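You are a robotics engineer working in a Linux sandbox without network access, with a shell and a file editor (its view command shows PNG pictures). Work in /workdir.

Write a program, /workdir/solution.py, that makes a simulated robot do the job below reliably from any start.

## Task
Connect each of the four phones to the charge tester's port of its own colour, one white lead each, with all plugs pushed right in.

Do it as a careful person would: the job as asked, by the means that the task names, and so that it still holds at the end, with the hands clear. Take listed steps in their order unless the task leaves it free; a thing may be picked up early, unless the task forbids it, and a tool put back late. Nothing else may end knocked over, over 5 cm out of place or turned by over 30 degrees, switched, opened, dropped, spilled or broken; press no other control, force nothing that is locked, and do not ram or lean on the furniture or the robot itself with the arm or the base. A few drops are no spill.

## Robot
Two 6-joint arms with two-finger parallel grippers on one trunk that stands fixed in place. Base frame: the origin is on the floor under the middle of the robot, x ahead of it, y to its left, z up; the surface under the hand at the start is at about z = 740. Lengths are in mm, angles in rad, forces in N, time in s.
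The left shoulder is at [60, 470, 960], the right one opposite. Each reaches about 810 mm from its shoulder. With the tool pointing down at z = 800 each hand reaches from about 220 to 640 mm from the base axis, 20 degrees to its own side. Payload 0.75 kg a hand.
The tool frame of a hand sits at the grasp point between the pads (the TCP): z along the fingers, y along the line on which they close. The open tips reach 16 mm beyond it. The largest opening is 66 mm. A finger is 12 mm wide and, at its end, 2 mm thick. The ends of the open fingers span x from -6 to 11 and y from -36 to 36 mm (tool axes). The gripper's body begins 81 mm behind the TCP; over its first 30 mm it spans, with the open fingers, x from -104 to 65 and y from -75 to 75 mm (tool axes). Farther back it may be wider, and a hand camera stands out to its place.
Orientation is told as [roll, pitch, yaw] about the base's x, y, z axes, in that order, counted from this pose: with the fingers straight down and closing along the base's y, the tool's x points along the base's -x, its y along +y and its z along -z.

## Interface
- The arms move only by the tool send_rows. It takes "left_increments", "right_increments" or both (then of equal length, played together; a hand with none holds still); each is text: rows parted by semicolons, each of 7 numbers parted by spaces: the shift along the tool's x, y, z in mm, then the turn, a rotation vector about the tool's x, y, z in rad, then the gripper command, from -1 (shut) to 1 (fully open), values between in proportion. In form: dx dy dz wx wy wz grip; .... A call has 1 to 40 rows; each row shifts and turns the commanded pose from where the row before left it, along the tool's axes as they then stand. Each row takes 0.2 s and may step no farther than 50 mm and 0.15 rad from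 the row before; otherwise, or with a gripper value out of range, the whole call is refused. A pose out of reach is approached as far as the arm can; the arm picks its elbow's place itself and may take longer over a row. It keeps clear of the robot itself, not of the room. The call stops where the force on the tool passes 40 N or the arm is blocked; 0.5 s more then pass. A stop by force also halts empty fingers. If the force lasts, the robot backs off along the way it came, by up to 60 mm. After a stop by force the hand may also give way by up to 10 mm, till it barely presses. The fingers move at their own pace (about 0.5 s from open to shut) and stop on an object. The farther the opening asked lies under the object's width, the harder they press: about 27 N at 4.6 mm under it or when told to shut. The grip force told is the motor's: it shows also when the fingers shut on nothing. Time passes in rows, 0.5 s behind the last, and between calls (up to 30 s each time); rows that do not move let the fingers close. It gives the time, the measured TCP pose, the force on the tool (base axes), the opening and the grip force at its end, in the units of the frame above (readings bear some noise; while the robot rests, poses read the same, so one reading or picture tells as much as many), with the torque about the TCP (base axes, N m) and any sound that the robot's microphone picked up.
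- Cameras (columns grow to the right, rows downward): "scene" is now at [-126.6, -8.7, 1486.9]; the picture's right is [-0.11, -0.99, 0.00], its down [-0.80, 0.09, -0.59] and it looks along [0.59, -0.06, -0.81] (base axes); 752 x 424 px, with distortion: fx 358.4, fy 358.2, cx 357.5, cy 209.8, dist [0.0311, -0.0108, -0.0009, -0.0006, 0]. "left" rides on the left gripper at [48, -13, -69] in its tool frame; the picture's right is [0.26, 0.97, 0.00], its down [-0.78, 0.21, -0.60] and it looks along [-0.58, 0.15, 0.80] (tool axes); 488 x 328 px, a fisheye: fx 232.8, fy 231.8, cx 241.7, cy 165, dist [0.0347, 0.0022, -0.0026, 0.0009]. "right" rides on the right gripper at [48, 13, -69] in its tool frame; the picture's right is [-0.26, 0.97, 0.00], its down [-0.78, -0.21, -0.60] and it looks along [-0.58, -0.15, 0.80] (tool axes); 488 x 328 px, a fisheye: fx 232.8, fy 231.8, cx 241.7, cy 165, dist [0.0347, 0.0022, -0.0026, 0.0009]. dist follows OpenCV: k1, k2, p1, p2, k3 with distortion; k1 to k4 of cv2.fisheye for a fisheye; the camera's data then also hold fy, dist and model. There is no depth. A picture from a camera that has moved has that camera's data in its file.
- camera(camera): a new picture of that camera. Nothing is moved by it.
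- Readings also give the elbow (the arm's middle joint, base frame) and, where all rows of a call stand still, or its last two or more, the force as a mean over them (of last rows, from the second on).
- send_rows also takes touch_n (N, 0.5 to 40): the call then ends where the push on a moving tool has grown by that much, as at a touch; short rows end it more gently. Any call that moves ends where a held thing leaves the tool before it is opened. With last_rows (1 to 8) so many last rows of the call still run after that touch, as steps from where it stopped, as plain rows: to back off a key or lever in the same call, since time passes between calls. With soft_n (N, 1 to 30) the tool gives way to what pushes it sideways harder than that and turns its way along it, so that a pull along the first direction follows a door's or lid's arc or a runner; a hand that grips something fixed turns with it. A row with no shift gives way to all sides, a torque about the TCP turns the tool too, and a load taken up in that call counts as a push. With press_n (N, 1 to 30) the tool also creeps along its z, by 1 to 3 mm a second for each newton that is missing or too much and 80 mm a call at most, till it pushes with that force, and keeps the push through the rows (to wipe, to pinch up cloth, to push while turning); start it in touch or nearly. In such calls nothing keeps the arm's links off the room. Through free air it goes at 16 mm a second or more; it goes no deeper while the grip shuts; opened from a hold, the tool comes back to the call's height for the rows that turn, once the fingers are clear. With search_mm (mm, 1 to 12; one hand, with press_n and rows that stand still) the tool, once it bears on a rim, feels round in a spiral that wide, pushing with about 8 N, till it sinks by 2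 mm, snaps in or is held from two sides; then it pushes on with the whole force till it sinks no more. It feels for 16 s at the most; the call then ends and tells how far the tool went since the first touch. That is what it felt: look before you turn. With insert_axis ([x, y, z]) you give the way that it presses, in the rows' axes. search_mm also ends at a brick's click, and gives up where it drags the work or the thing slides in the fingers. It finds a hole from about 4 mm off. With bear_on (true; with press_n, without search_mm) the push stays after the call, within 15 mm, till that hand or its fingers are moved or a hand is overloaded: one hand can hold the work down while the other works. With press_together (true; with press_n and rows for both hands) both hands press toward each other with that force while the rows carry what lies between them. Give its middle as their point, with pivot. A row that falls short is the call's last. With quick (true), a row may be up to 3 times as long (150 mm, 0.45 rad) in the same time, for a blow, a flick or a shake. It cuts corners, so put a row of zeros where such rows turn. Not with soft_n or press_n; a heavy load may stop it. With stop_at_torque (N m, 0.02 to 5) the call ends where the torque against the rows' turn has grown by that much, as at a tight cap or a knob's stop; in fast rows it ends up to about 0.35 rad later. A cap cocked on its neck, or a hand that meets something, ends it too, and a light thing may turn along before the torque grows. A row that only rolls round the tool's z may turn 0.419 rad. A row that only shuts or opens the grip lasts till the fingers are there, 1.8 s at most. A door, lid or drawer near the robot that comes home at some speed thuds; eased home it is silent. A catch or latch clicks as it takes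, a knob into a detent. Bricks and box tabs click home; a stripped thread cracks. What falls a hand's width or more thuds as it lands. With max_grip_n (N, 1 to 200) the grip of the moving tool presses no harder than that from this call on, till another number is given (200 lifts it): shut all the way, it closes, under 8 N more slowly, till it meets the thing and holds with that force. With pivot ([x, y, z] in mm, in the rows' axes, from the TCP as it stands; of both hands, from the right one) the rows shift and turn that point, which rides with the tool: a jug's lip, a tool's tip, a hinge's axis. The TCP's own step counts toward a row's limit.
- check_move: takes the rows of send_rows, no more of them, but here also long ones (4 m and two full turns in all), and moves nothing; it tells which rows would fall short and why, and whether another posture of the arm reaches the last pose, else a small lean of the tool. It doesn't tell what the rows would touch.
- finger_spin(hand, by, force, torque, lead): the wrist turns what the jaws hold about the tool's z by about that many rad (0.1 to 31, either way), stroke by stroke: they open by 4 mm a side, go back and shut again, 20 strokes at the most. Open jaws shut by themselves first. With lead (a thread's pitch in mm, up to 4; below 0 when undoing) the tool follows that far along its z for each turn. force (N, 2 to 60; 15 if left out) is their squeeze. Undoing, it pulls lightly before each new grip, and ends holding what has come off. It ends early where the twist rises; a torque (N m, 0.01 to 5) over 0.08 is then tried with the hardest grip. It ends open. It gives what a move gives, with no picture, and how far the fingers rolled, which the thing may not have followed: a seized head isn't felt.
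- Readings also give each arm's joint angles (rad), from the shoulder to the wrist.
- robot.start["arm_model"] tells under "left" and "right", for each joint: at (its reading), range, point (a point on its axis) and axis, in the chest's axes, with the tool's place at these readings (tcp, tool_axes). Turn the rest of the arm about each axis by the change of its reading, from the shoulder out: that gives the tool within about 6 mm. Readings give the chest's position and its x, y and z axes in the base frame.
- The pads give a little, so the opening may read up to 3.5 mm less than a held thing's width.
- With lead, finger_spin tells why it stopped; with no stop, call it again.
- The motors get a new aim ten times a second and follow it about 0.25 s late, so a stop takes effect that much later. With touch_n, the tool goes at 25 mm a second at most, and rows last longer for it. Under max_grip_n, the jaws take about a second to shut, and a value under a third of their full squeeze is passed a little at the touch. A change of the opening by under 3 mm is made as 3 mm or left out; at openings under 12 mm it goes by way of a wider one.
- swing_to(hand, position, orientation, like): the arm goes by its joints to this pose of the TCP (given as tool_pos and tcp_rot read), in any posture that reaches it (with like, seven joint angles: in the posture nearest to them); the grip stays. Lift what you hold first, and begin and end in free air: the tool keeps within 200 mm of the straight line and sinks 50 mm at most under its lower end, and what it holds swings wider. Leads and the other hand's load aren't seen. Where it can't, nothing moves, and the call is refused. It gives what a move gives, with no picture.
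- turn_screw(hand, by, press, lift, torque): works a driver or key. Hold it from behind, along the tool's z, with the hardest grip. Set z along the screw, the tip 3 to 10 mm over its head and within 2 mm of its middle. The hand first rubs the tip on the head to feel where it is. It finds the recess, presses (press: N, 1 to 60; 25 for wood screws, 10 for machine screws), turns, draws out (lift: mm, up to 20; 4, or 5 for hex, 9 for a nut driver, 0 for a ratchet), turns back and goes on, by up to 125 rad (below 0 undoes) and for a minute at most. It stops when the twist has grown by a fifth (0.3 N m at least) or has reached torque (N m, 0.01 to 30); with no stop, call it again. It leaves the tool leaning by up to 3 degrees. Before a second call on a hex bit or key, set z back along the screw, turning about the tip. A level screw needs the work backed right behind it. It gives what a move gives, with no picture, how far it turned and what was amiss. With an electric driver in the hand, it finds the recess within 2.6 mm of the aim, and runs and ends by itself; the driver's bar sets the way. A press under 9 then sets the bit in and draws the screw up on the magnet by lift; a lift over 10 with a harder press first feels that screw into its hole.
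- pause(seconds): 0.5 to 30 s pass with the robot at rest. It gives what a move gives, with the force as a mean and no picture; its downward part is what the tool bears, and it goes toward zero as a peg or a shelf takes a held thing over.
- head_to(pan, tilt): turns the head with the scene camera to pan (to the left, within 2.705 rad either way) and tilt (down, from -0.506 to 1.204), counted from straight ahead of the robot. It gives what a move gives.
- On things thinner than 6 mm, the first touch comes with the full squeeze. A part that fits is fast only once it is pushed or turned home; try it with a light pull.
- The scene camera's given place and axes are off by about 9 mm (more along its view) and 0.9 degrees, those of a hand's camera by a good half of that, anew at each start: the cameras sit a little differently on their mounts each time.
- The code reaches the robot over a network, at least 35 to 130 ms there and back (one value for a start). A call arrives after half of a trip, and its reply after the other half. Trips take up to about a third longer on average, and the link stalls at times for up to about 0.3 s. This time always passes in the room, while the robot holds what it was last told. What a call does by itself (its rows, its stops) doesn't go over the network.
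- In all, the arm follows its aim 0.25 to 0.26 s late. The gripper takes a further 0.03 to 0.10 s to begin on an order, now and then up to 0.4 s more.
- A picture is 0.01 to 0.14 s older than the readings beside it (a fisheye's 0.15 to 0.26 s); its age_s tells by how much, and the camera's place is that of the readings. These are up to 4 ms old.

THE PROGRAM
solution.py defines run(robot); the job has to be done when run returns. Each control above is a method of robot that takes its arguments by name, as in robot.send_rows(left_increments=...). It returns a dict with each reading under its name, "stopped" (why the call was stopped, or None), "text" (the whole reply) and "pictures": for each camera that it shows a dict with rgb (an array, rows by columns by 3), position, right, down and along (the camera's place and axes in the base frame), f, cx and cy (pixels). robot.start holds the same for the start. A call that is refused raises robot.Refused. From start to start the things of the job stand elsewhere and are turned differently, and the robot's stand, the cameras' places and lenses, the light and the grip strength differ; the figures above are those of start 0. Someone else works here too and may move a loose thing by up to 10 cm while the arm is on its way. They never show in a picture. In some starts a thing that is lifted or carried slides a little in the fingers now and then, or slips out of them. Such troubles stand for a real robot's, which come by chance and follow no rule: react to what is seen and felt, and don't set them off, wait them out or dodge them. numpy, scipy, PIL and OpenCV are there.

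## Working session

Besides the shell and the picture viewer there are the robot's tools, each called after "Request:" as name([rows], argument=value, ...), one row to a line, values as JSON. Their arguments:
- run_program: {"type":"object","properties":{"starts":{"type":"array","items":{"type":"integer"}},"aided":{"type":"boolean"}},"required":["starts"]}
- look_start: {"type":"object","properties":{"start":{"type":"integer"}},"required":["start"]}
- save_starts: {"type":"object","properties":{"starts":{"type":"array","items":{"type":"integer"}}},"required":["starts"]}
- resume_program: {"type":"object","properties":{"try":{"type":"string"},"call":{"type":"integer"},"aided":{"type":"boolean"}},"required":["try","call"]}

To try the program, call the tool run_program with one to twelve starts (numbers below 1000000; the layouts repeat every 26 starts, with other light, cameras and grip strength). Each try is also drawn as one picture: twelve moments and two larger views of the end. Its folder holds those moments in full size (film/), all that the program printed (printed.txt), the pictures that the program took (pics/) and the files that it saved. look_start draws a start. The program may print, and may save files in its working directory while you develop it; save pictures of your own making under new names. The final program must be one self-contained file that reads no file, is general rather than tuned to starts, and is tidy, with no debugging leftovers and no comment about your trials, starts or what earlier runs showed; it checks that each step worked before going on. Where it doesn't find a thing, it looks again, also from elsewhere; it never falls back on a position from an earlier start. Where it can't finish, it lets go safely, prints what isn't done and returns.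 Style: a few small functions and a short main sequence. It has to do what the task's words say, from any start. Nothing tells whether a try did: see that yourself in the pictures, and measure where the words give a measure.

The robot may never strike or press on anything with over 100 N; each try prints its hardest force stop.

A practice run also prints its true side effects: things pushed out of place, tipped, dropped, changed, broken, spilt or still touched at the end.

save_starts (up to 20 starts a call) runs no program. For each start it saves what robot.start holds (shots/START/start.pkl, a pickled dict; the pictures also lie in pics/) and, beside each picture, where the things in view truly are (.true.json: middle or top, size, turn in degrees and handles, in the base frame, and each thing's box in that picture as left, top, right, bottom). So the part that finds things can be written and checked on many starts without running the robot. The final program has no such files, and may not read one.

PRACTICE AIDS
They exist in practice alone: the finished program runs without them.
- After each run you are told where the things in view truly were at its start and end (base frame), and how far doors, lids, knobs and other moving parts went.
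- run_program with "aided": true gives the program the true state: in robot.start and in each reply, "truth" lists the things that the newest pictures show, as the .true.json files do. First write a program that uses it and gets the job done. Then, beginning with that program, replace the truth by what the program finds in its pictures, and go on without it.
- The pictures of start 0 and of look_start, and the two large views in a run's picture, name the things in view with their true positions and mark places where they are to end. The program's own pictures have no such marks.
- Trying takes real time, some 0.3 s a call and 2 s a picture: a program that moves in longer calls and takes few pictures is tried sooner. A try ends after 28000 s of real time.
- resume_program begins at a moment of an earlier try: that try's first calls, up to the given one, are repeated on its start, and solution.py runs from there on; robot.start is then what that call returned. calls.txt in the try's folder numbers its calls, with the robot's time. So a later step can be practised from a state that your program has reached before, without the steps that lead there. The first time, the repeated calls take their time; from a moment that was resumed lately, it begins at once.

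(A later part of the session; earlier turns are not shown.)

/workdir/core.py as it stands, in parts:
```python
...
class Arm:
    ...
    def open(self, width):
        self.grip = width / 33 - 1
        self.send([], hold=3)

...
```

```bash
cd /workdir && cat > seg2.py <<'E'
import sys,glob,cv2,numpy as np
d=sys.argv[1]; want=[int(a) for a in sys.argv[2].split(',')]; n=int(sys.argv[3])
L=[l.split() for l in open(f'runs/{d}/calls.txt')]
pics=sorted(glob.glob(f'runs/{d}/pics/*.png'),key=lambda p:int(p.split('/')[-1].split('_')[0]))
ncam=sum(l[3]=='camera' for l in L); print(len(pics),ncam)
pics=pics[len(pics)-ncam:]
segs=[];k=0
for l in L:
    if l[3]=='check_move': segs.append([])
    elif l[3]=='camera':
        if segs: segs[-1].append((pics[k],l[1]))
        k+=1
rows=[]
for w in want:
    row=[]
    for p,t in segs[w][:n]:
        im=cv2.imread(p)[40:300,100:400].copy(); cv2.putText(im,f'{w}: {t}s',(4,16),0,0.5,(0,255,255),1); row.append(im)
    row+= [np.zeros_like(row[0])]*(n-len(row))
    rows.append(np.hstack(row))
cv2.imwrite(sys.argv[4],np.vstack(rows))
E
python seg2.py 031_start3002 4,5,6,7,8 6 v/a.png; python seg2.py 031_start3009 6 7 v/b1.png; python seg2.py 031_start3012 7 7 v/b2.png; python -c "
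import cv2,numpy as np
cv2.imwrite('v/b.png',np.vstack([cv2.imread('v/b1.png'),cv2.imread('v/b2.png')]))"
```

```text
151 148
141 138
134 131
```

View /workdir/v/a.png

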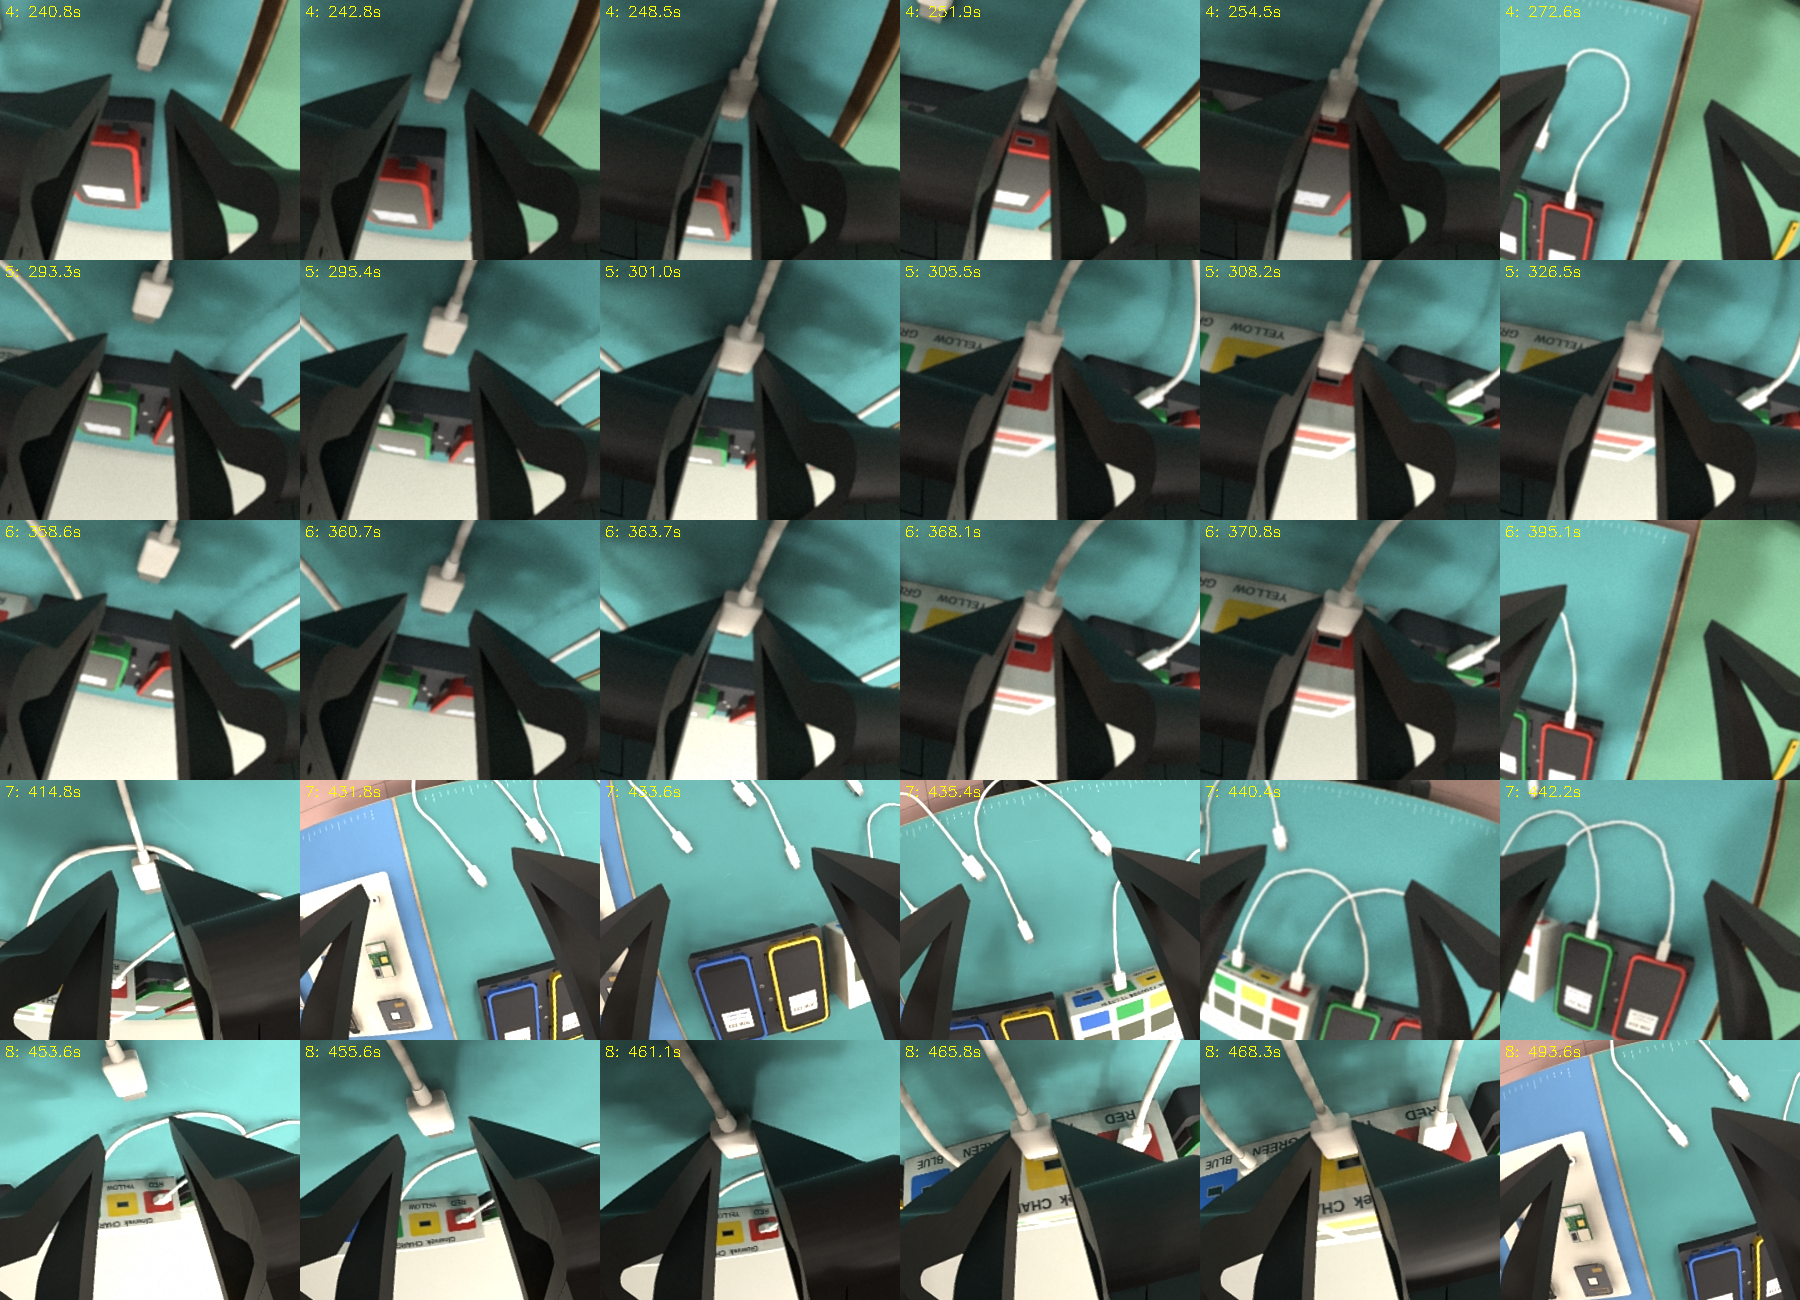

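View /workdir/v/b.png

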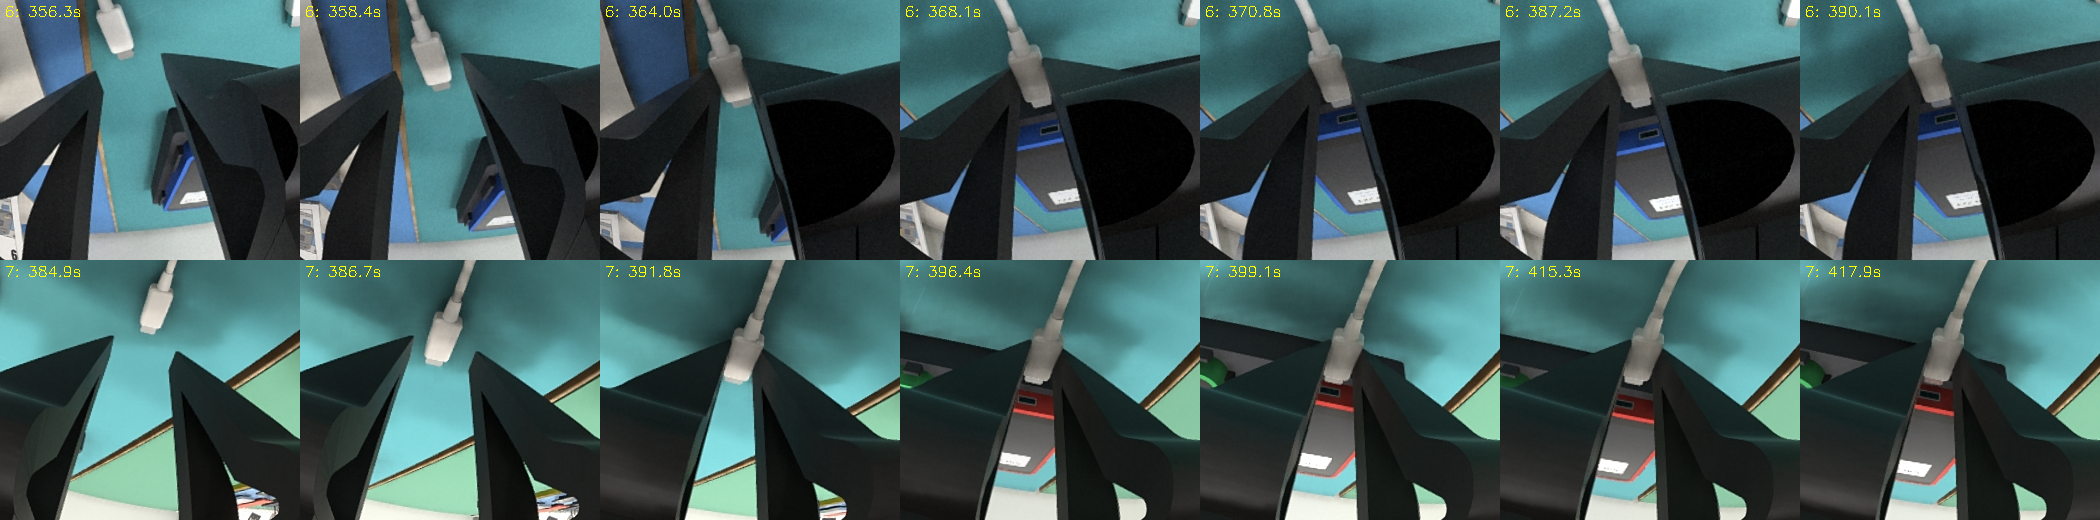

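```bash
cd /workdir && python - <<'E'
import glob,cv2,numpy as np
rows=[]
for d in sorted(glob.glob('runs/031_*')):
    pics=sorted(glob.glob(d+'/pics/*.png'),key=lambda p:int(p.split('/')[-1].split('_')[0]))[-8:]
    row=[cv2.resize(cv2.imread(p)[45:145,185:305],None,fx=1.7,fy=1.5,interpolation=cv2.INTER_CUBIC) for p in pics]
    cv2.putText(row[0],d[-4:],(2,14),0,0.5,(0,255,255),1)
    rows.append(np.hstack(row))
cv2.imwrite('v/a.png',np.vstack(rows))
E
```

```text
(no output)
```

View /workdir/v/a.png

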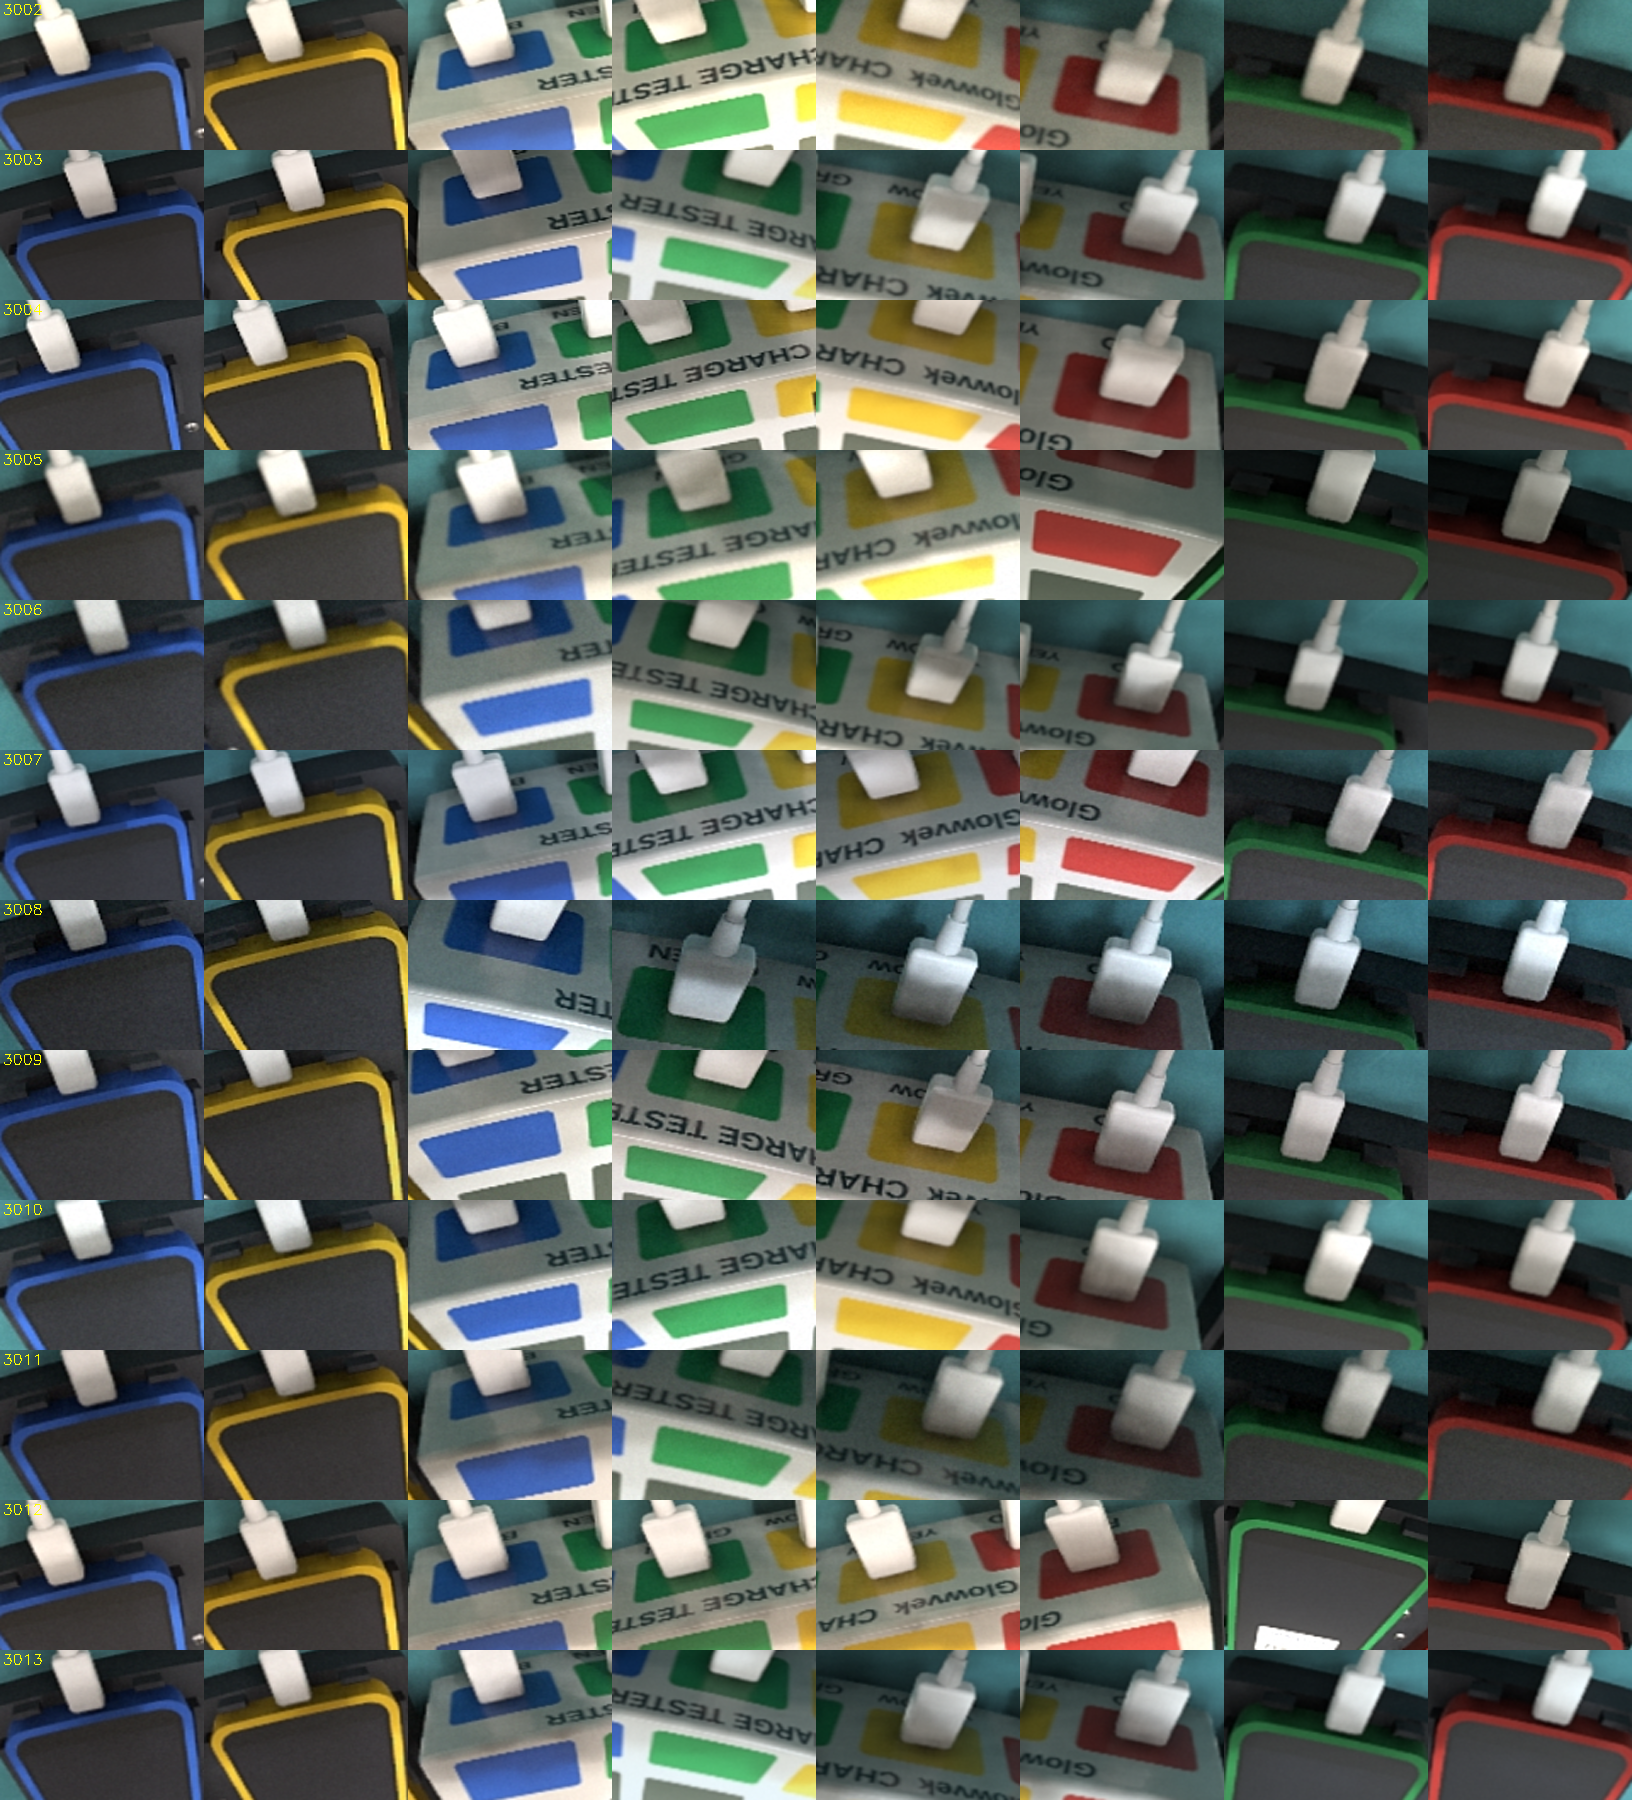

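Request:
run_program(starts=[3014,3015,3016,3017,3018,3019,3020])

```text
start 3014: the program ran to its end; ended at 573 s after 498 calls; force stops 0; side effects: none; picture: runs/032_start3014/film.png
truly, at the start (base frame, mm): charging lead middle [266.0, 192.0, 742.0]; small plug middle [372.0, 225.0, 744.0], turned -100.0 degrees; large plug middle [356.0, 126.0, 744.0], turned -100.0 degrees; charging lead middle [281.0, -50.0, 742.0]; small plug middle [333.0, 48.0, 744.0], turned -55.0 degrees; large plug middle [392.0, -33.0, 744.0], turned -55.0 degrees; charging lead middle [314.0, -176.0, 742.0]; small plug middle [419.0, -211.0, 744.0], turned -82.0 degrees; large plug middle [406.0, -112.0, 744.0], turned -82.0 degrees; charging lead middle [330.0, -399.0, 742.0]; small plug middle [447.0, -406.0, 744.0], turned -59.0 degrees; large plug middle [397.0, -319.0, 744.0], turned -59.0 degrees; green phone middle [546.0, 78.0, 769.0], turned -90.0 degrees; yellow phone middle [546.0, -228.0, 769.0], turned -90.0 degrees; red phone middle [546.0, 170.0, 769.0], turned -90.0 degrees; blue phone middle [546.0, -320.0, 769.0], turned -90.0 degrees
truly, at the end (base frame, mm): charging lead middle [373.0, 82.0, 756.0]; small plug middle [465.0, 170.0, 769.0], turned -90.0 degrees; large plug middle [466.0, -6.0, 772.0], turned -90.0 degrees; charging lead middle [373.0, -10.0, 756.0]; small plug middle [465.0, 78.0, 769.0], turned -90.0 degrees; large plug middle [466.0, -98.0, 772.0], turned -90.0 degrees; charging lead middle [373.0, -141.0, 755.0]; small plug middle [465.0, -228.0, 769.0], turned -90.0 degrees; large plug middle [466.0, -52.0, 772.0], turned -90.0 degrees; charging lead middle [374.0, -224.0, 756.0]; small plug middle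 [465.0, -320.0, 769.0], turned -90.0 degrees; large plug middle [466.0, -144.0, 772.0], turned -90.0 degrees; coin motor middle [326.0, -467.0, 753.0], turned -90.0 degrees; phone main board middle [408.0, -485.0, 753.0], turned -90.0 degrees; grilled earpiece middle [326.0, -509.0, 753.0], turned -90.0 degrees; blue phone middle [546.0, -320.0, 769.0], turned -90.0 degrees
All four phones are connected.

start 3015: the program ran to its end; ended at 630 s after 529 calls; force stops 0; side effects: none; picture: runs/032_start3015/film.png
truly, at the start (base frame, mm): charging lead middle [270.0, 179.0, 742.0]; small plug middle [363.0, 240.0, 744.0], turned -83.0 degrees; large plug middle [375.0, 141.0, 745.0], turned -85.0 degrees; charging lead middle [355.0, 113.0, 742.0]; small plug middle [466.0, 112.0, 744.0], turned -117.0 degrees; large plug middle [422.0, 23.0, 744.0], turned -117.0 degrees; charging lead middle [314.0, -100.0, 743.0]; small plug middle [402.0, -168.0, 744.0], turned -101.0 degrees; large plug middle [422.0, -71.0, 744.0], turned -101.0 degrees; charging lead middle [293.0, -127.0, 742.0]; small plug middle [371.0, -207.0, 744.0], turned -108.0 degrees; large plug middle [404.0, -112.0, 744.0], turned -108.0 degrees; yellow phone middle [596.0, -178.0, 769.0], turned -90.0 degrees; blue phone middle [596.0, -270.0, 769.0], turned -90.0 degrees; coin motor middle [376.0, -417.0, 753.0], turned -90.0 degrees; green phone middle [596.0, 128.0, 769.0], turned -90.0 degrees
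truly, at the end (base frame, mm): charging lead middle [423.0, 132.0, 756.0]; small plug middle [515.0, 220.0, 769.0], turned -90.0 degrees; large plug middle [516.0, 44.0, 772.0], turned -90.0 degrees; charging lead middle [423.0, 43.0, 754.0]; small plug middle [515.0, 128.0, 769.0], turned -90.0 degrees; large plug middle [516.0, -48.0, 772.0], turned -90.0 degrees; charging lead middle [423.0, -91.0, 755.0]; small plug middle [515.0, -178.0, 769.0], turned -90.0 degrees; large plug middle [516.0, -2.0, 772.0], turned -90.0 degrees; charging lead middle [423.0, -182.0, 755.0]; small plug middle [515.0, -270.0, 769.0], turned -90.0 degrees; large plug middle [516.0, -94.0, 772.0], turned -90.0 degrees; coin motor middle [376.0, -417.0, 753.0], turned -90.0 degrees; grilled earpiece middle [376.0, -459.0, 753.0], turned -90.0 degrees; phone main board middle [458.0, -435.0, 753.0], turned -90.0 degrees; headphone module middle [376.0, -501.0, 753.0], turned -90.0 degrees
All four phones are connected.

start 3016: the program ran to its end; ended at 552 s after 448 calls; force stops 0; side effects: none; picture: runs/032_start3016/film.png
truly, at the start (base frame, mm): charging lead middle [255.0, 112.0, 742.0]; small plug middle [352.0, 166.0, 744.0], turned -88.0 degrees; large plug middle [357.0, 66.0, 744.0], turned -88.0 degrees; charging lead middle [312.0, -8.0, 743.0]; small plug middle [423.0, -2.0, 744.0], turned -114.0 degrees; large plug middle [384.0, -94.0, 744.0], turned -113.0 degrees; charging lead middle [284.0, -80.0, 742.0]; small plug middle [377.0, -140.0, 744.0], turned -96.0 degrees; large plug middle [389.0, -41.0, 744.0], turned -96.0 degrees; charging lead middle [303.0, -331.0, 742.0]; small plug middle [413.0, -343.0, 744.0], turned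 -69.0 degrees; large plug middle [379.0, -249.0, 744.0], turned -69.0 degrees; green phone middle [546.0, 128.0, 769.0], turned -90.0 degrees; red phone middle [546.0, 220.0, 769.0], turned -90.0 degrees; yellow phone middle [546.0, -178.0, 769.0], turned -90.0 degrees; blue phone middle [546.0, -270.0, 769.0], turned -90.0 degrees
truly, at the end (base frame, mm): charging lead middle [373.0, 131.0, 755.0]; small plug middle [465.0, 220.0, 769.0], turned -90.0 degrees; large plug middle [466.0, 44.0, 772.0], turned -90.0 degrees; charging lead middle [373.0, 39.0, 756.0]; small plug middle [465.0, 128.0, 769.0], turned -90.0 degrees; large plug middle [466.0, -48.0, 772.0], turned -90.0 degrees; charging lead middle [373.0, -91.0, 754.0]; small plug middle [465.0, -178.0, 769.0], turned -90.0 degrees; large plug middle [466.0, -2.0, 772.0], turned -90.0 degrees; charging lead middle [373.0, -183.0, 755.0]; small plug middle [465.0, -270.0, 769.0], turned -90.0 degrees; large plug middle [466.0, -94.0, 772.0], turned -90.0 degrees; coin motor middle [326.0, -417.0, 753.0], turned -90.0 degrees; phone main board middle [408.0, -435.0, 753.0], turned -90.0 degrees; grilled earpiece middle [326.0, -459.0, 753.0], turned -90.0 degrees; headphone module middle [326.0, -501.0, 753.0], turned -90.0 degrees
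All four phones are connected.

start 3017: the program ran to its end; ended at 521 s after 443 calls; force stops 0; side effects: none; picture: runs/032_start3017/film.png
truly, at the start (base frame, mm): charging lead middle [359.0, 244.0, 742.0]; small plug middle [469.0, 255.0, 744.0], turned -111.0 degrees; large plug middle [435.0, 162.0, 744.0], turned -111.0 degrees; charging lead middle [308.0, 74.0, 743.0]; small plug middle [417.0, 98.0, 744.0], turned -102.0 degrees; large plug middle [392.0, 2.0, 744.0], turned -105.0 degrees; charging lead middle [310.0, 49.0, 742.0]; small plug middle [375.0, -39.0, 744.0], turned -117.0 degrees; large plug middle [423.0, 49.0, 744.0], turned -115.0 degrees; charging lead middle [281.0, -209.0, 742.0]; small plug middle [390.0, -191.0, 744.0], turned -54.0 degrees; large plug middle [333.0, -109.0, 744.0], turned -54.0 degrees; green phone middle [596.0, 128.0, 769.0], turned -90.0 degrees; red phone middle [596.0, 220.0, 769.0], turned -90.0 degrees; yellow phone middle [596.0, -178.0, 769.0], turned -90.0 degrees; blue phone middle [596.0, -270.0, 769.0], turned -90.0 degrees
truly, at the end (base frame, mm): charging lead middle [423.0, 132.0, 756.0]; small plug middle [515.0, 220.0, 769.0], turned -90.0 degrees; large plug middle [516.0, 44.0, 772.0], turned -90.0 degrees; charging lead middle [423.0, 38.0, 755.0]; small plug middle [515.0, 128.0, 769.0], turned -90.0 degrees; large plug middle [516.0, -48.0, 772.0], turned -90.0 degrees; charging lead middle [423.0, -89.0, 754.0]; small plug middle [515.0, -178.0, 769.0], turned -90.0 degrees; large plug middle [516.0, -2.0, 772.0], turned -90.0 degrees; charging lead middle [423.0, -182.0, 755.0]; small plug middle [515.0, -271.0, 769.0], turned -90.0 degrees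; large plug middle [516.0, -94.0, 772.0], turned -90.0 degrees; coin motor middle [376.0, -417.0, 753.0], turned -90.0 degrees; grilled earpiece middle [376.0, -459.0, 753.0], turned -90.0 degrees; phone main board middle [458.0, -435.0, 753.0], turned -90.0 degrees; headphone module middle [376.0, -501.0, 753.0], turned -90.0 degrees
All four phones are connected.

start 3018: the program ran to its end; ended at 539 s after 455 calls; force stops 0; side effects: none; picture: runs/032_start3018/film.png
truly, at the start (base frame, mm): charging lead middle [259.0, 77.0, 741.0]; small plug middle [347.0, 144.0, 744.0], turned -79.0 degrees; large plug middle [366.0, 46.0, 745.0], turned -80.0 degrees; charging lead middle [361.0, 27.0, 742.0]; small plug middle [472.0, 40.0, 744.0], turned -110.0 degrees; large plug middle [439.0, -54.0, 744.0], turned -110.0 degrees; charging lead middle [341.0, -175.0, 742.0]; small plug middle [394.0, -272.0, 744.0], turned -125.0 degrees; large plug middle [452.0, -190.0, 744.0], turned -125.0 degrees; charging lead middle [335.0, -353.0, 742.0]; small plug middle [417.0, -428.0, 744.0], turned -106.0 degrees; large plug middle [445.0, -332.0, 744.0], turned -106.0 degrees; green phone middle [596.0, 28.0, 769.0], turned -90.0 degrees; red phone middle [596.0, 120.0, 769.0], turned -90.0 degrees; yellow phone middle [596.0, -278.0, 769.0], turned -90.0 degrees; blue phone middle [596.0, -370.0, 769.0], turned -90.0 degrees
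truly, at the end (base frame, mm): charging lead middle [423.0, 32.0, 756.0]; small plug middle [515.0, 120.0, 769.0], turned -90.0 degrees; large plug middle [516.0, -56.0, 772.0], turned -90.0 degrees; charging lead middle [423.0, -57.0, 755.0]; small plug middle [515.0, 28.0, 769.0], turned -90.0 degrees; large plug middle [516.0, -148.0, 772.0], turned -90.0 degrees; charging lead middle [423.0, -191.0, 754.0]; small plug middle [515.0, -278.0, 769.0], turned -90.0 degrees; large plug middle [516.0, -102.0, 772.0], turned -90.0 degrees; charging lead middle [423.0, -283.0, 755.0]; small plug middle [515.0, -370.0, 769.0], turned -90.0 degrees; large plug middle [516.0, -194.0, 772.0], turned -90.0 degrees; coin motor middle [376.0, -517.0, 753.0], turned -90.0 degrees; grilled earpiece middle [376.0, -559.0, 753.0], turned -90.0 degrees; clamp knob middle [568.0, 420.0, 750.0], turned -90.0 degrees; phone main board middle [458.0, -535.0, 753.0], turned -90.0 degrees
All four phones are connected.

start 3019: the program ran to its end; ended at 538 s after 446 calls; force stops 0; side effects: none; picture: runs/032_start3019/film.png
truly, at the start (base frame, mm): charging lead middle [285.0, 205.0, 742.0]; small plug middle [377.0, 266.0, 744.0], turned -83.0 degrees; large plug middle [390.0, 167.0, 744.0], turned -83.0 degrees; charging lead middle [361.0, -84.0, 742.0]; small plug middle [447.0, -14.0, 744.0], turned -78.0 degrees; large plug middle [469.0, -112.0, 744.0], turned -78.0 degrees; charging lead middle [346.0, 34.0, 743.0]; small plug middle [411.0, -56.0, 745.0], turned -117.0 degrees; large plug middle [458.0, 32.0, 744.0], turned -117.0 degrees; charging lead middle [285.0, -279.0, 742.0]; small plug middle [394.0, -301.0, 744.0], turned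 -75.0 degrees; large plug middle [369.0, -204.0, 744.0], turned -75.0 degrees; green phone middle [596.0, 128.0, 769.0], turned -90.0 degrees; red phone middle [596.0, 220.0, 769.0], turned -90.0 degrees; yellow phone middle [596.0, -178.0, 769.0], turned -90.0 degrees
truly, at the end (base frame, mm): charging lead middle [423.0, 133.0, 755.0]; small plug middle [515.0, 220.0, 768.0], turned -90.0 degrees; large plug middle [516.0, 44.0, 772.0], turned -90.0 degrees; charging lead middle [423.0, 38.0, 755.0]; small plug middle [515.0, 127.0, 769.0], turned -90.0 degrees; large plug middle [516.0, -48.0, 772.0], turned -90.0 degrees; charging lead middle [423.0, -90.0, 756.0]; small plug middle [515.0, -178.0, 769.0], turned -90.0 degrees; large plug middle [516.0, -2.0, 772.0], turned -90.0 degrees; charging lead middle [423.0, -183.0, 755.0]; small plug middle [515.0, -270.0, 769.0], turned -90.0 degrees; large plug middle [516.0, -94.0, 772.0], turned -90.0 degrees; coin motor middle [376.0, -417.0, 753.0], turned -90.0 degrees; grilled earpiece middle [376.0, -459.0, 753.0], turned -90.0 degrees; phone main board middle [458.0, -435.0, 753.0], turned -90.0 degrees; headphone module middle [376.0, -501.0, 753.0], turned -90.0 degrees
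All four phones are connected.

start 3020: the program ran to its end; ended at 553 s after 480 calls; force stops 0; side effects: none; picture: runs/032_start3020/film.png
truly, at the start (base frame, mm): charging lead middle [282.0, 255.0, 742.0]; small plug middle [393.0, 259.0, 744.0], turned -115.0 degrees; large plug middle [352.0, 168.0, 744.0], turned -115.0 degrees; charging lead middle [270.0, 63.0, 742.0]; small plug middle [380.0, 78.0, 744.0], turned -109.0 degrees; large plug middle [349.0, -17.0, 744.0], turned -109.0 degrees; charging lead middle [338.0, -93.0, 742.0]; small plug middle [435.0, -146.0, 744.0], turned -90.0 degrees; large plug middle [440.0, -46.0, 744.0], turned -92.0 degrees; charging lead middle [247.0, -192.0, 743.0]; small plug middle [351.0, -235.0, 744.0], turned -85.0 degrees; large plug middle [342.0, -127.0, 745.0], turned -82.0 degrees; yellow phone middle [546.0, -178.0, 769.0], turned -90.0 degrees; blue phone middle [546.0, -270.0, 769.0], turned -90.0 degrees; green phone middle [546.0, 128.0, 769.0], turned -90.0 degrees; red phone middle [546.0, 220.0, 769.0], turned -90.0 degrees
truly, at the end (base frame, mm): charging lead middle [373.0, 132.0, 756.0]; small plug middle [465.0, 220.0, 769.0], turned -90.0 degrees; large plug middle [466.0, 44.0, 773.0], turned -90.0 degrees; charging lead middle [373.0, 39.0, 755.0]; small plug middle [465.0, 128.0, 769.0], turned -90.0 degrees; large plug middle [466.0, -48.0, 772.0], turned -90.0 degrees; charging lead middle [373.0, -88.0, 755.0]; small plug middle [465.0, -178.0, 769.0], turned -90.0 degrees; large plug middle [466.0, -2.0, 772.0], turned -90.0 degrees; charging lead middle [373.0, -183.0, 755.0]; small plug middle [465.0, -270.0, 769.0], turned -90.0 degrees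; large plug middle [466.0, -94.0, 772.0], turned -90.0 degrees; coin motor middle [326.0, -417.0, 753.0], turned -90.0 degrees; phone main board middle [408.0, -435.0, 753.0], turned -90.0 degrees; grilled earpiece middle [326.0, -459.0, 753.0], turned -90.0 degrees; headphone module middle [326.0, -501.0, 753.0], turned -90.0 degrees
All four phones are connected.
```

Request:
run_program(starts=[3021,3022,3023,3024,3025,3026,3027])

```text
start 3021: the program ran to its end; ended at 504 s after 420 calls; force stops 0; side effects: none; picture: runs/033_start3021/film.png
truly, at the start (base frame, mm): charging lead middle [302.0, -8.0, 743.0]; small plug middle [353.0, 90.0, 744.0], turned -54.0 degrees; large plug middle [413.0, 10.0, 744.0], turned -54.0 degrees; charging lead middle [369.0, -7.0, 742.0]; small plug middle [471.0, 38.0, 744.0], turned -93.0 degrees; large plug middle [467.0, -62.0, 744.0], turned -93.0 degrees; charging lead middle [336.0, -140.0, 742.0]; small plug middle [414.0, -219.0, 744.0], turned -109.0 degrees; large plug middle [447.0, -125.0, 744.0], turned -109.0 degrees; charging lead middle [364.0, -349.0, 742.0]; small plug middle [467.0, -390.0, 744.0], turned -85.0 degrees; large plug middle [460.0, -290.0, 744.0], turned -85.0 degrees; yellow phone middle [596.0, -228.0, 769.0], turned -90.0 degrees; green phone middle [596.0, 78.0, 769.0], turned -90.0 degrees; blue phone middle [596.0, -320.0, 769.0], turned -90.0 degrees; red phone middle [596.0, 170.0, 769.0], turned -90.0 degrees
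truly, at the end (base frame, mm): charging lead middle [423.0, 82.0, 755.0]; small plug middle [515.0, 170.0, 769.0], turned -90.0 degrees; large plug middle [516.0, -6.0, 772.0], turned -90.0 degrees; charging lead middle [423.0, -12.0, 754.0]; small plug middle [515.0, 78.0, 769.0], turned -90.0 degrees; large plug middle [516.0, -98.0, 772.0], turned -90.0 degrees; charging lead middle [423.0, -141.0, 755.0]; small plug middle [515.0, -228.0, 769.0], turned -90.0 degrees; large plug middle [516.0, -52.0, 772.0], turned -90.0 degrees; charging lead middle [423.0, -233.0, 755.0]; small plug middle [515.0, -320.0, 769.0], turned -90.0 degrees; large plug middle [516.0, -144.0, 772.0], turned -90.0 degrees; coin motor middle [376.0, -467.0, 753.0], turned -90.0 degrees; grilled earpiece middle [376.0, -509.0, 753.0], turned -90.0 degrees; phone main board middle [458.0, -485.0, 753.0], turned -90.0 degrees; headphone module middle [376.0, -551.0, 753.0], turned -90.0 degrees
All four phones are connected.

start 3022: the program ran to its end; ended at 520 s after 447 calls; force stops 0; side effects: none; picture: runs/033_start3022/film.png
truly, at the start (base frame, mm): charging lead middle [359.0, 120.0, 742.0]; small plug middle [463.0, 159.0, 744.0], turned -96.0 degrees; large plug middle [453.0, 60.0, 744.0], turned -96.0 degrees; charging lead middle [335.0, -74.0, 743.0]; small plug middle [425.0, -9.0, 744.0], turned -81.0 degrees; large plug middle [442.0, -107.0, 744.0], turned -80.0 degrees; charging lead middle [334.0, -116.0, 742.0]; small plug middle [440.0, -149.0, 744.0], turned -80.0 degrees; large plug middle [424.0, -51.0, 744.0], turned -80.0 degrees; charging lead middle [325.0, -307.0, 742.0]; small plug middle [427.0, -351.0, 744.0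], turned -87.0 degrees; large plug middle [422.0, -251.0, 744.0], turned -87.0 degrees; green phone middle [596.0, 128.0, 769.0], turned -90.0 degrees; red phone middle [596.0, 220.0, 769.0], turned -90.0 degrees; coin motor middle [376.0, -417.0, 753.0], turned -90.0 degrees; yellow phone middle [596.0, -178.0, 769.0], turned -90.0 degrees
truly, at the end (base frame, mm): charging lead middle [423.0, 131.0, 755.0]; small plug middle [515.0, 220.0, 769.0], turned -90.0 degrees; large plug middle [516.0, 44.0, 772.0], turned -90.0 degrees; charging lead middle [423.0, 39.0, 755.0]; small plug middle [515.0, 128.0, 769.0], turned -90.0 degrees; large plug middle [516.0, -48.0, 772.0], turned -90.0 degrees; charging lead middle [423.0, -92.0, 755.0]; small plug middle [515.0, -178.0, 769.0], turned -90.0 degrees; large plug middle [516.0, -2.0, 772.0], turned -90.0 degrees; charging lead middle [423.0, -182.0, 755.0]; small plug middle [515.0, -270.0, 769.0], turned -90.0 degrees; large plug middle [516.0, -94.0, 772.0], turned -90.0 degrees; coin motor middle [376.0, -417.0, 753.0], turned -90.0 degrees; grilled earpiece middle [376.0, -459.0, 753.0], turned -90.0 degrees; phone main board middle [458.0, -435.0, 753.0], turned -90.0 degrees; headphone module middle [376.0, -501.0, 753.0], turned -90.0 degrees
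All four phones are connected.

start 3023: the program ran to its end; ended at 482 s after 419 calls; force stops 0; side effects: none; picture: runs/033_start3023/film.png
truly, at the start (base frame, mm): charging lead middle [351.0, 281.0, 742.0]; small plug middle [452.0, 327.0, 744.0], turned -92.0 degrees; large plug middle [449.0, 227.0, 744.0], turned -92.0 degrees; charging lead middle [303.0, 96.0, 742.0]; small plug middle [404.0, 141.0, 744.0], turned -93.0 degrees; large plug middle [401.0, 41.0, 744.0], turned -93.0 degrees; charging lead middle [320.0, -32.0, 742.0]; small plug middle [397.0, -112.0, 744.0], turned -110.0 degrees; large plug middle [431.0, -18.0, 744.0], turned -110.0 degrees; charging lead middle [350.0, -210.0, 742.0]; small plug middle [426.0, -291.0, 744.0], turned -111.0 degrees; large plug middle [462.0, -198.0, 744.0], turned -111.0 degrees; coin motor middle [376.0, -367.0, 753.0], turned -90.0 degrees; yellow phone middle [596.0, -128.0, 769.0], turned -90.0 degrees; blue phone middle [596.0, -220.0, 769.0], turned -90.0 degrees; phone main board middle [458.0, -385.0, 753.0], turned -90.0 degrees
truly, at the end (base frame, mm): charging lead middle [423.0, 182.0, 756.0]; small plug middle [515.0, 270.0, 769.0], turned -90.0 degrees; large plug middle [516.0, 94.0, 772.0], turned -90.0 degrees; charging lead middle [423.0, 89.0, 754.0]; small plug middle [515.0, 179.0, 768.0], turned -90.0 degrees; large plug middle [516.0, 2.0, 772.0], turned -90.0 degrees; charging lead middle [423.0, -41.0, 755.0]; small plug middle [515.0, -128.0, 769.0], turned -90.0 degrees; large plug middle [516.0, 48.0, 772.0], turned -90.0 degrees; charging lead middle [423.0, -133.0, 755.0]; small plug middle [515.0, -220.0, 769.0], turned -90.0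 degrees; large plug middle [516.0, -44.0, 772.0], turned -90.0 degrees; coin motor middle [376.0, -367.0, 753.0], turned -90.0 degrees; grilled earpiece middle [376.0, -409.0, 753.0], turned -90.0 degrees; headphone module middle [376.0, -451.0, 753.0], turned -90.0 degrees; phone main board middle [458.0, -385.0, 753.0], turned -90.0 degrees
All four phones are connected.

start 3024: the program ran to its end; ended at 548 s after 460 calls; force stops 0; side effects: none; picture: runs/033_start3024/film.png
truly, at the start (base frame, mm): charging lead middle [265.0, 20.0, 742.0]; small plug middle [323.0, 114.0, 744.0], turned -59.0 degrees; large plug middle [377.0, 30.0, 745.0], turned -59.0 degrees; charging lead middle [364.0, 37.0, 742.0]; small plug middle [472.0, 61.0, 744.0], turned -104.0 degrees; large plug middle [449.0, -36.0, 744.0], turned -104.0 degrees; charging lead middle [356.0, -132.0, 742.0]; small plug middle [438.0, -207.0, 744.0], turned -106.0 degrees; large plug middle [467.0, -112.0, 744.0], turned -106.0 degrees; charging lead middle [367.0, -327.0, 742.0]; small plug middle [472.0, -360.0, 744.0], turned -81.0 degrees; large plug middle [458.0, -262.0, 744.0], turned -81.0 degrees; green phone middle [596.0, 78.0, 769.0], turned -90.0 degrees; red phone middle [596.0, 170.0, 769.0], turned -90.0 degrees; yellow phone middle [596.0, -228.0, 769.0], turned -90.0 degrees; blue phone middle [596.0, -320.0, 769.0], turned -90.0 degrees
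truly, at the end (base frame, mm): charging lead middle [423.0, 81.0, 756.0]; small plug middle [515.0, 170.0, 769.0], turned -90.0 degrees; large plug middle [516.0, -6.0, 772.0], turned -90.0 degrees; charging lead middle [423.0, -8.0, 754.0]; small plug middle [515.0, 79.0, 769.0], turned -90.0 degrees; large plug middle [516.0, -98.0, 772.0], turned -90.0 degrees; charging lead middle [423.0, -142.0, 755.0]; small plug middle [515.0, -228.0, 769.0], turned -90.0 degrees; large plug middle [516.0, -52.0, 772.0], turned -90.0 degrees; charging lead middle [423.0, -232.0, 755.0]; small plug middle [515.0, -320.0, 769.0], turned -90.0 degrees; large plug middle [516.0, -144.0, 772.0], turned -90.0 degrees; coin motor middle [376.0, -467.0, 753.0], turned -90.0 degrees; grilled earpiece middle [376.0, -509.0, 753.0], turned -90.0 degrees; phone main board middle [458.0, -485.0, 753.0], turned -90.0 degrees; headphone module middle [376.0, -551.0, 753.0], turned -90.0 degrees
All four phones are connected.

start 3025: the program ran to its end; ended at 531 s after 446 calls; force stops 0; side effects: none; picture: runs/033_start3025/film.png
truly, at the start (base frame, mm): charging lead middle [323.0, 341.0, 742.0]; small plug middle [432.0, 362.0, 744.0], turned -106.0 degrees; large plug middle [406.0, 266.0, 744.0], turned -106.0 degrees; charging lead middle [368.0, 204.0, 742.0]; small plug middle [479.0, 205.0, 744.0], turned -116.0 degrees; large plug middle [436.0, 115.0, 744.0], turned -116.0 degrees; charging lead middle [354.0, 18.0, 743.0]; small plug middle [454.0, -29.0, 744.0], turned -88.0 degrees; large plug middle [452.0, 71.0, 744.0], turned -88.0 degrees; charging lead middle [315.0, -10.0, 742.0]; small plug middle [394.0, -88.0, 744.0],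 turned -108.0 degrees; large plug middle [426.0, 7.0, 744.0], turned -108.0 degrees; yellow phone middle [596.0, -78.0, 769.0], turned -90.0 degrees; blue phone middle [596.0, -170.0, 769.0], turned -90.0 degrees; coin motor middle [376.0, -317.0, 753.0], turned -90.0 degrees; phone main board middle [458.0, -335.0, 753.0], turned -90.0 degrees
truly, at the end (base frame, mm): charging lead middle [423.0, 232.0, 756.0]; small plug middle [515.0, 320.0, 769.0], turned -90.0 degrees; large plug middle [516.0, 144.0, 772.0], turned -90.0 degrees; charging lead middle [423.0, 140.0, 755.0]; small plug middle [515.0, 228.0, 769.0], turned -90.0 degrees; large plug middle [516.0, 52.0, 772.0], turned -90.0 degrees; charging lead middle [423.0, 9.0, 755.0]; small plug middle [515.0, -78.0, 769.0], turned -90.0 degrees; large plug middle [516.0, 98.0, 772.0], turned -90.0 degrees; charging lead middle [423.0, -80.0, 755.0]; small plug middle [515.0, -170.0, 769.0], turned -90.0 degrees; large plug middle [516.0, 6.0, 772.0], turned -90.0 degrees; coin motor middle [376.0, -317.0, 753.0], turned -90.0 degrees; grilled earpiece middle [376.0, -359.0, 753.0], turned -90.0 degrees; headphone module middle [376.0, -401.0, 753.0], turned -90.0 degrees; square camera middle [376.0, -443.0, 754.0], turned -90.0 degrees
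All four phones are connected.

start 3026: the program ran to its end; ended at 575 s after 493 calls; force stops 0; side effects: none; picture: runs/033_start3026/film.png
truly, at the start (base frame, mm): charging lead middle [350.0, 93.0, 742.0]; small plug middle [437.0, 161.0, 744.0], turned -78.0 degrees; large plug middle [458.0, 63.0, 744.0], turned -79.0 degrees; charging lead middle [312.0, 68.0, 743.0]; small plug middle [412.0, 115.0, 744.0], turned -94.0 degrees; large plug middle [410.0, 12.0, 744.0], turned -89.0 degrees; charging lead middle [298.0, -64.0, 742.0]; small plug middle [374.0, -146.0, 744.0], turned -119.0 degrees; large plug middle [404.0, -65.0, 744.0], turned -117.0 degrees; charging lead middle [341.0, -346.0, 742.0]; small plug middle [457.0, -345.0, 744.0], turned -58.0 degrees; large plug middle [405.0, -260.0, 744.0], turned -58.0 degrees; green phone middle [596.0, 128.0, 769.0], turned -90.0 degrees; red phone middle [596.0, 220.0, 769.0], turned -90.0 degrees; yellow phone middle [596.0, -178.0, 769.0], turned -90.0 degrees; blue phone middle [596.0, -270.0, 769.0], turned -90.0 degrees
truly, at the end (base frame, mm): charging lead middle [423.0, 129.0, 755.0]; small plug middle [515.0, 220.0, 769.0], turned -90.0 degrees; large plug middle [516.0, 44.0, 772.0], turned -90.0 degrees; charging lead middle [423.0, 40.0, 755.0]; small plug middle [515.0, 128.0, 769.0], turned -90.0 degrees; large plug middle [516.0, -48.0, 772.0], turned -90.0 degrees; charging lead middle [423.0, -91.0, 755.0]; small plug middle [515.0, -178.0, 769.0], turned -90.0 degrees; large plug middle [516.0, -2.0, 772.0], turned -90.0 degrees; charging lead middle [423.0, -176.0, 755.0]; small plug middle [515.0, -270.0, 769.0], turned -90.0 degrees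; large plug middle [516.0, -94.0, 772.0], turned -90.0 degrees; coin motor middle [376.0, -417.0, 753.0], turned -90.0 degrees; grilled earpiece middle [376.0, -459.0, 753.0], turned -90.0 degrees; phone main board middle [458.0, -435.0, 753.0], turned -90.0 degrees; headphone module middle [376.0, -501.0, 753.0], turned -90.0 degrees
All four phones are connected.

start 3027: the program ran to its end; ended at 553 s after 454 calls; force stops 0; side effects: none; picture: runs/033_start3027/film.png
truly, at the start (base frame, mm): charging lead middle [286.0, 101.0, 742.0]; small plug middle [390.0, 138.0, 744.0], turned -97.0 degrees; large plug middle [379.0, 38.0, 744.0], turned -97.0 degrees; charging lead middle [379.0, 75.0, 743.0]; small plug middle [474.0, 139.0, 744.0], turned -87.0 degrees; large plug middle [481.0, 39.0, 744.0], turned -87.0 degrees; charging lead middle [300.0, -103.0, 742.0]; small plug middle [408.0, -128.0, 744.0], turned -76.0 degrees; large plug middle [385.0, -31.0, 744.0], turned -76.0 degrees; charging lead middle [318.0, -302.0, 742.0]; small plug middle [425.0, -331.0, 744.0], turned -79.0 degrees; large plug middle [407.0, -233.0, 744.0], turned -79.0 degrees; yellow phone middle [596.0, -178.0, 769.0], turned -90.0 degrees; blue phone middle [596.0, -270.0, 769.0], turned -90.0 degrees; coin motor middle [376.0, -417.0, 753.0], turned -90.0 degrees; phone main board middle [458.0, -435.0, 753.0], turned -90.0 degrees
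truly, at the end (base frame, mm): charging lead middle [423.0, 40.0, 757.0]; small plug middle [515.0, 128.0, 769.0], turned -90.0 degrees; large plug middle [516.0, -48.0, 772.0], turned -90.0 degrees; charging lead middle [424.0, 127.0, 755.0]; small plug middle [515.0, 220.0, 769.0], turned -90.0 degrees; large plug middle [516.0, 44.0, 772.0], turned -90.0 degrees; charging lead middle [423.0, -89.0, 754.0]; small plug middle [515.0, -178.0, 769.0], turned -90.0 degrees; large plug middle [516.0, -2.0, 772.0], turned -90.0 degrees; charging lead middle [423.0, -183.0, 755.0]; small plug middle [515.0, -270.0, 769.0], turned -90.0 degrees; large plug middle [516.0, -94.0, 772.0], turned -90.0 degrees; coin motor middle [376.0, -417.0, 753.0], turned -90.0 degrees; grilled earpiece middle [376.0, -459.0, 753.0], turned -90.0 degrees; phone main board middle [458.0, -435.0, 753.0], turned -90.0 degrees; headphone module middle [376.0, -501.0, 753.0], turned -90.0 degrees
All four phones are connected.
```

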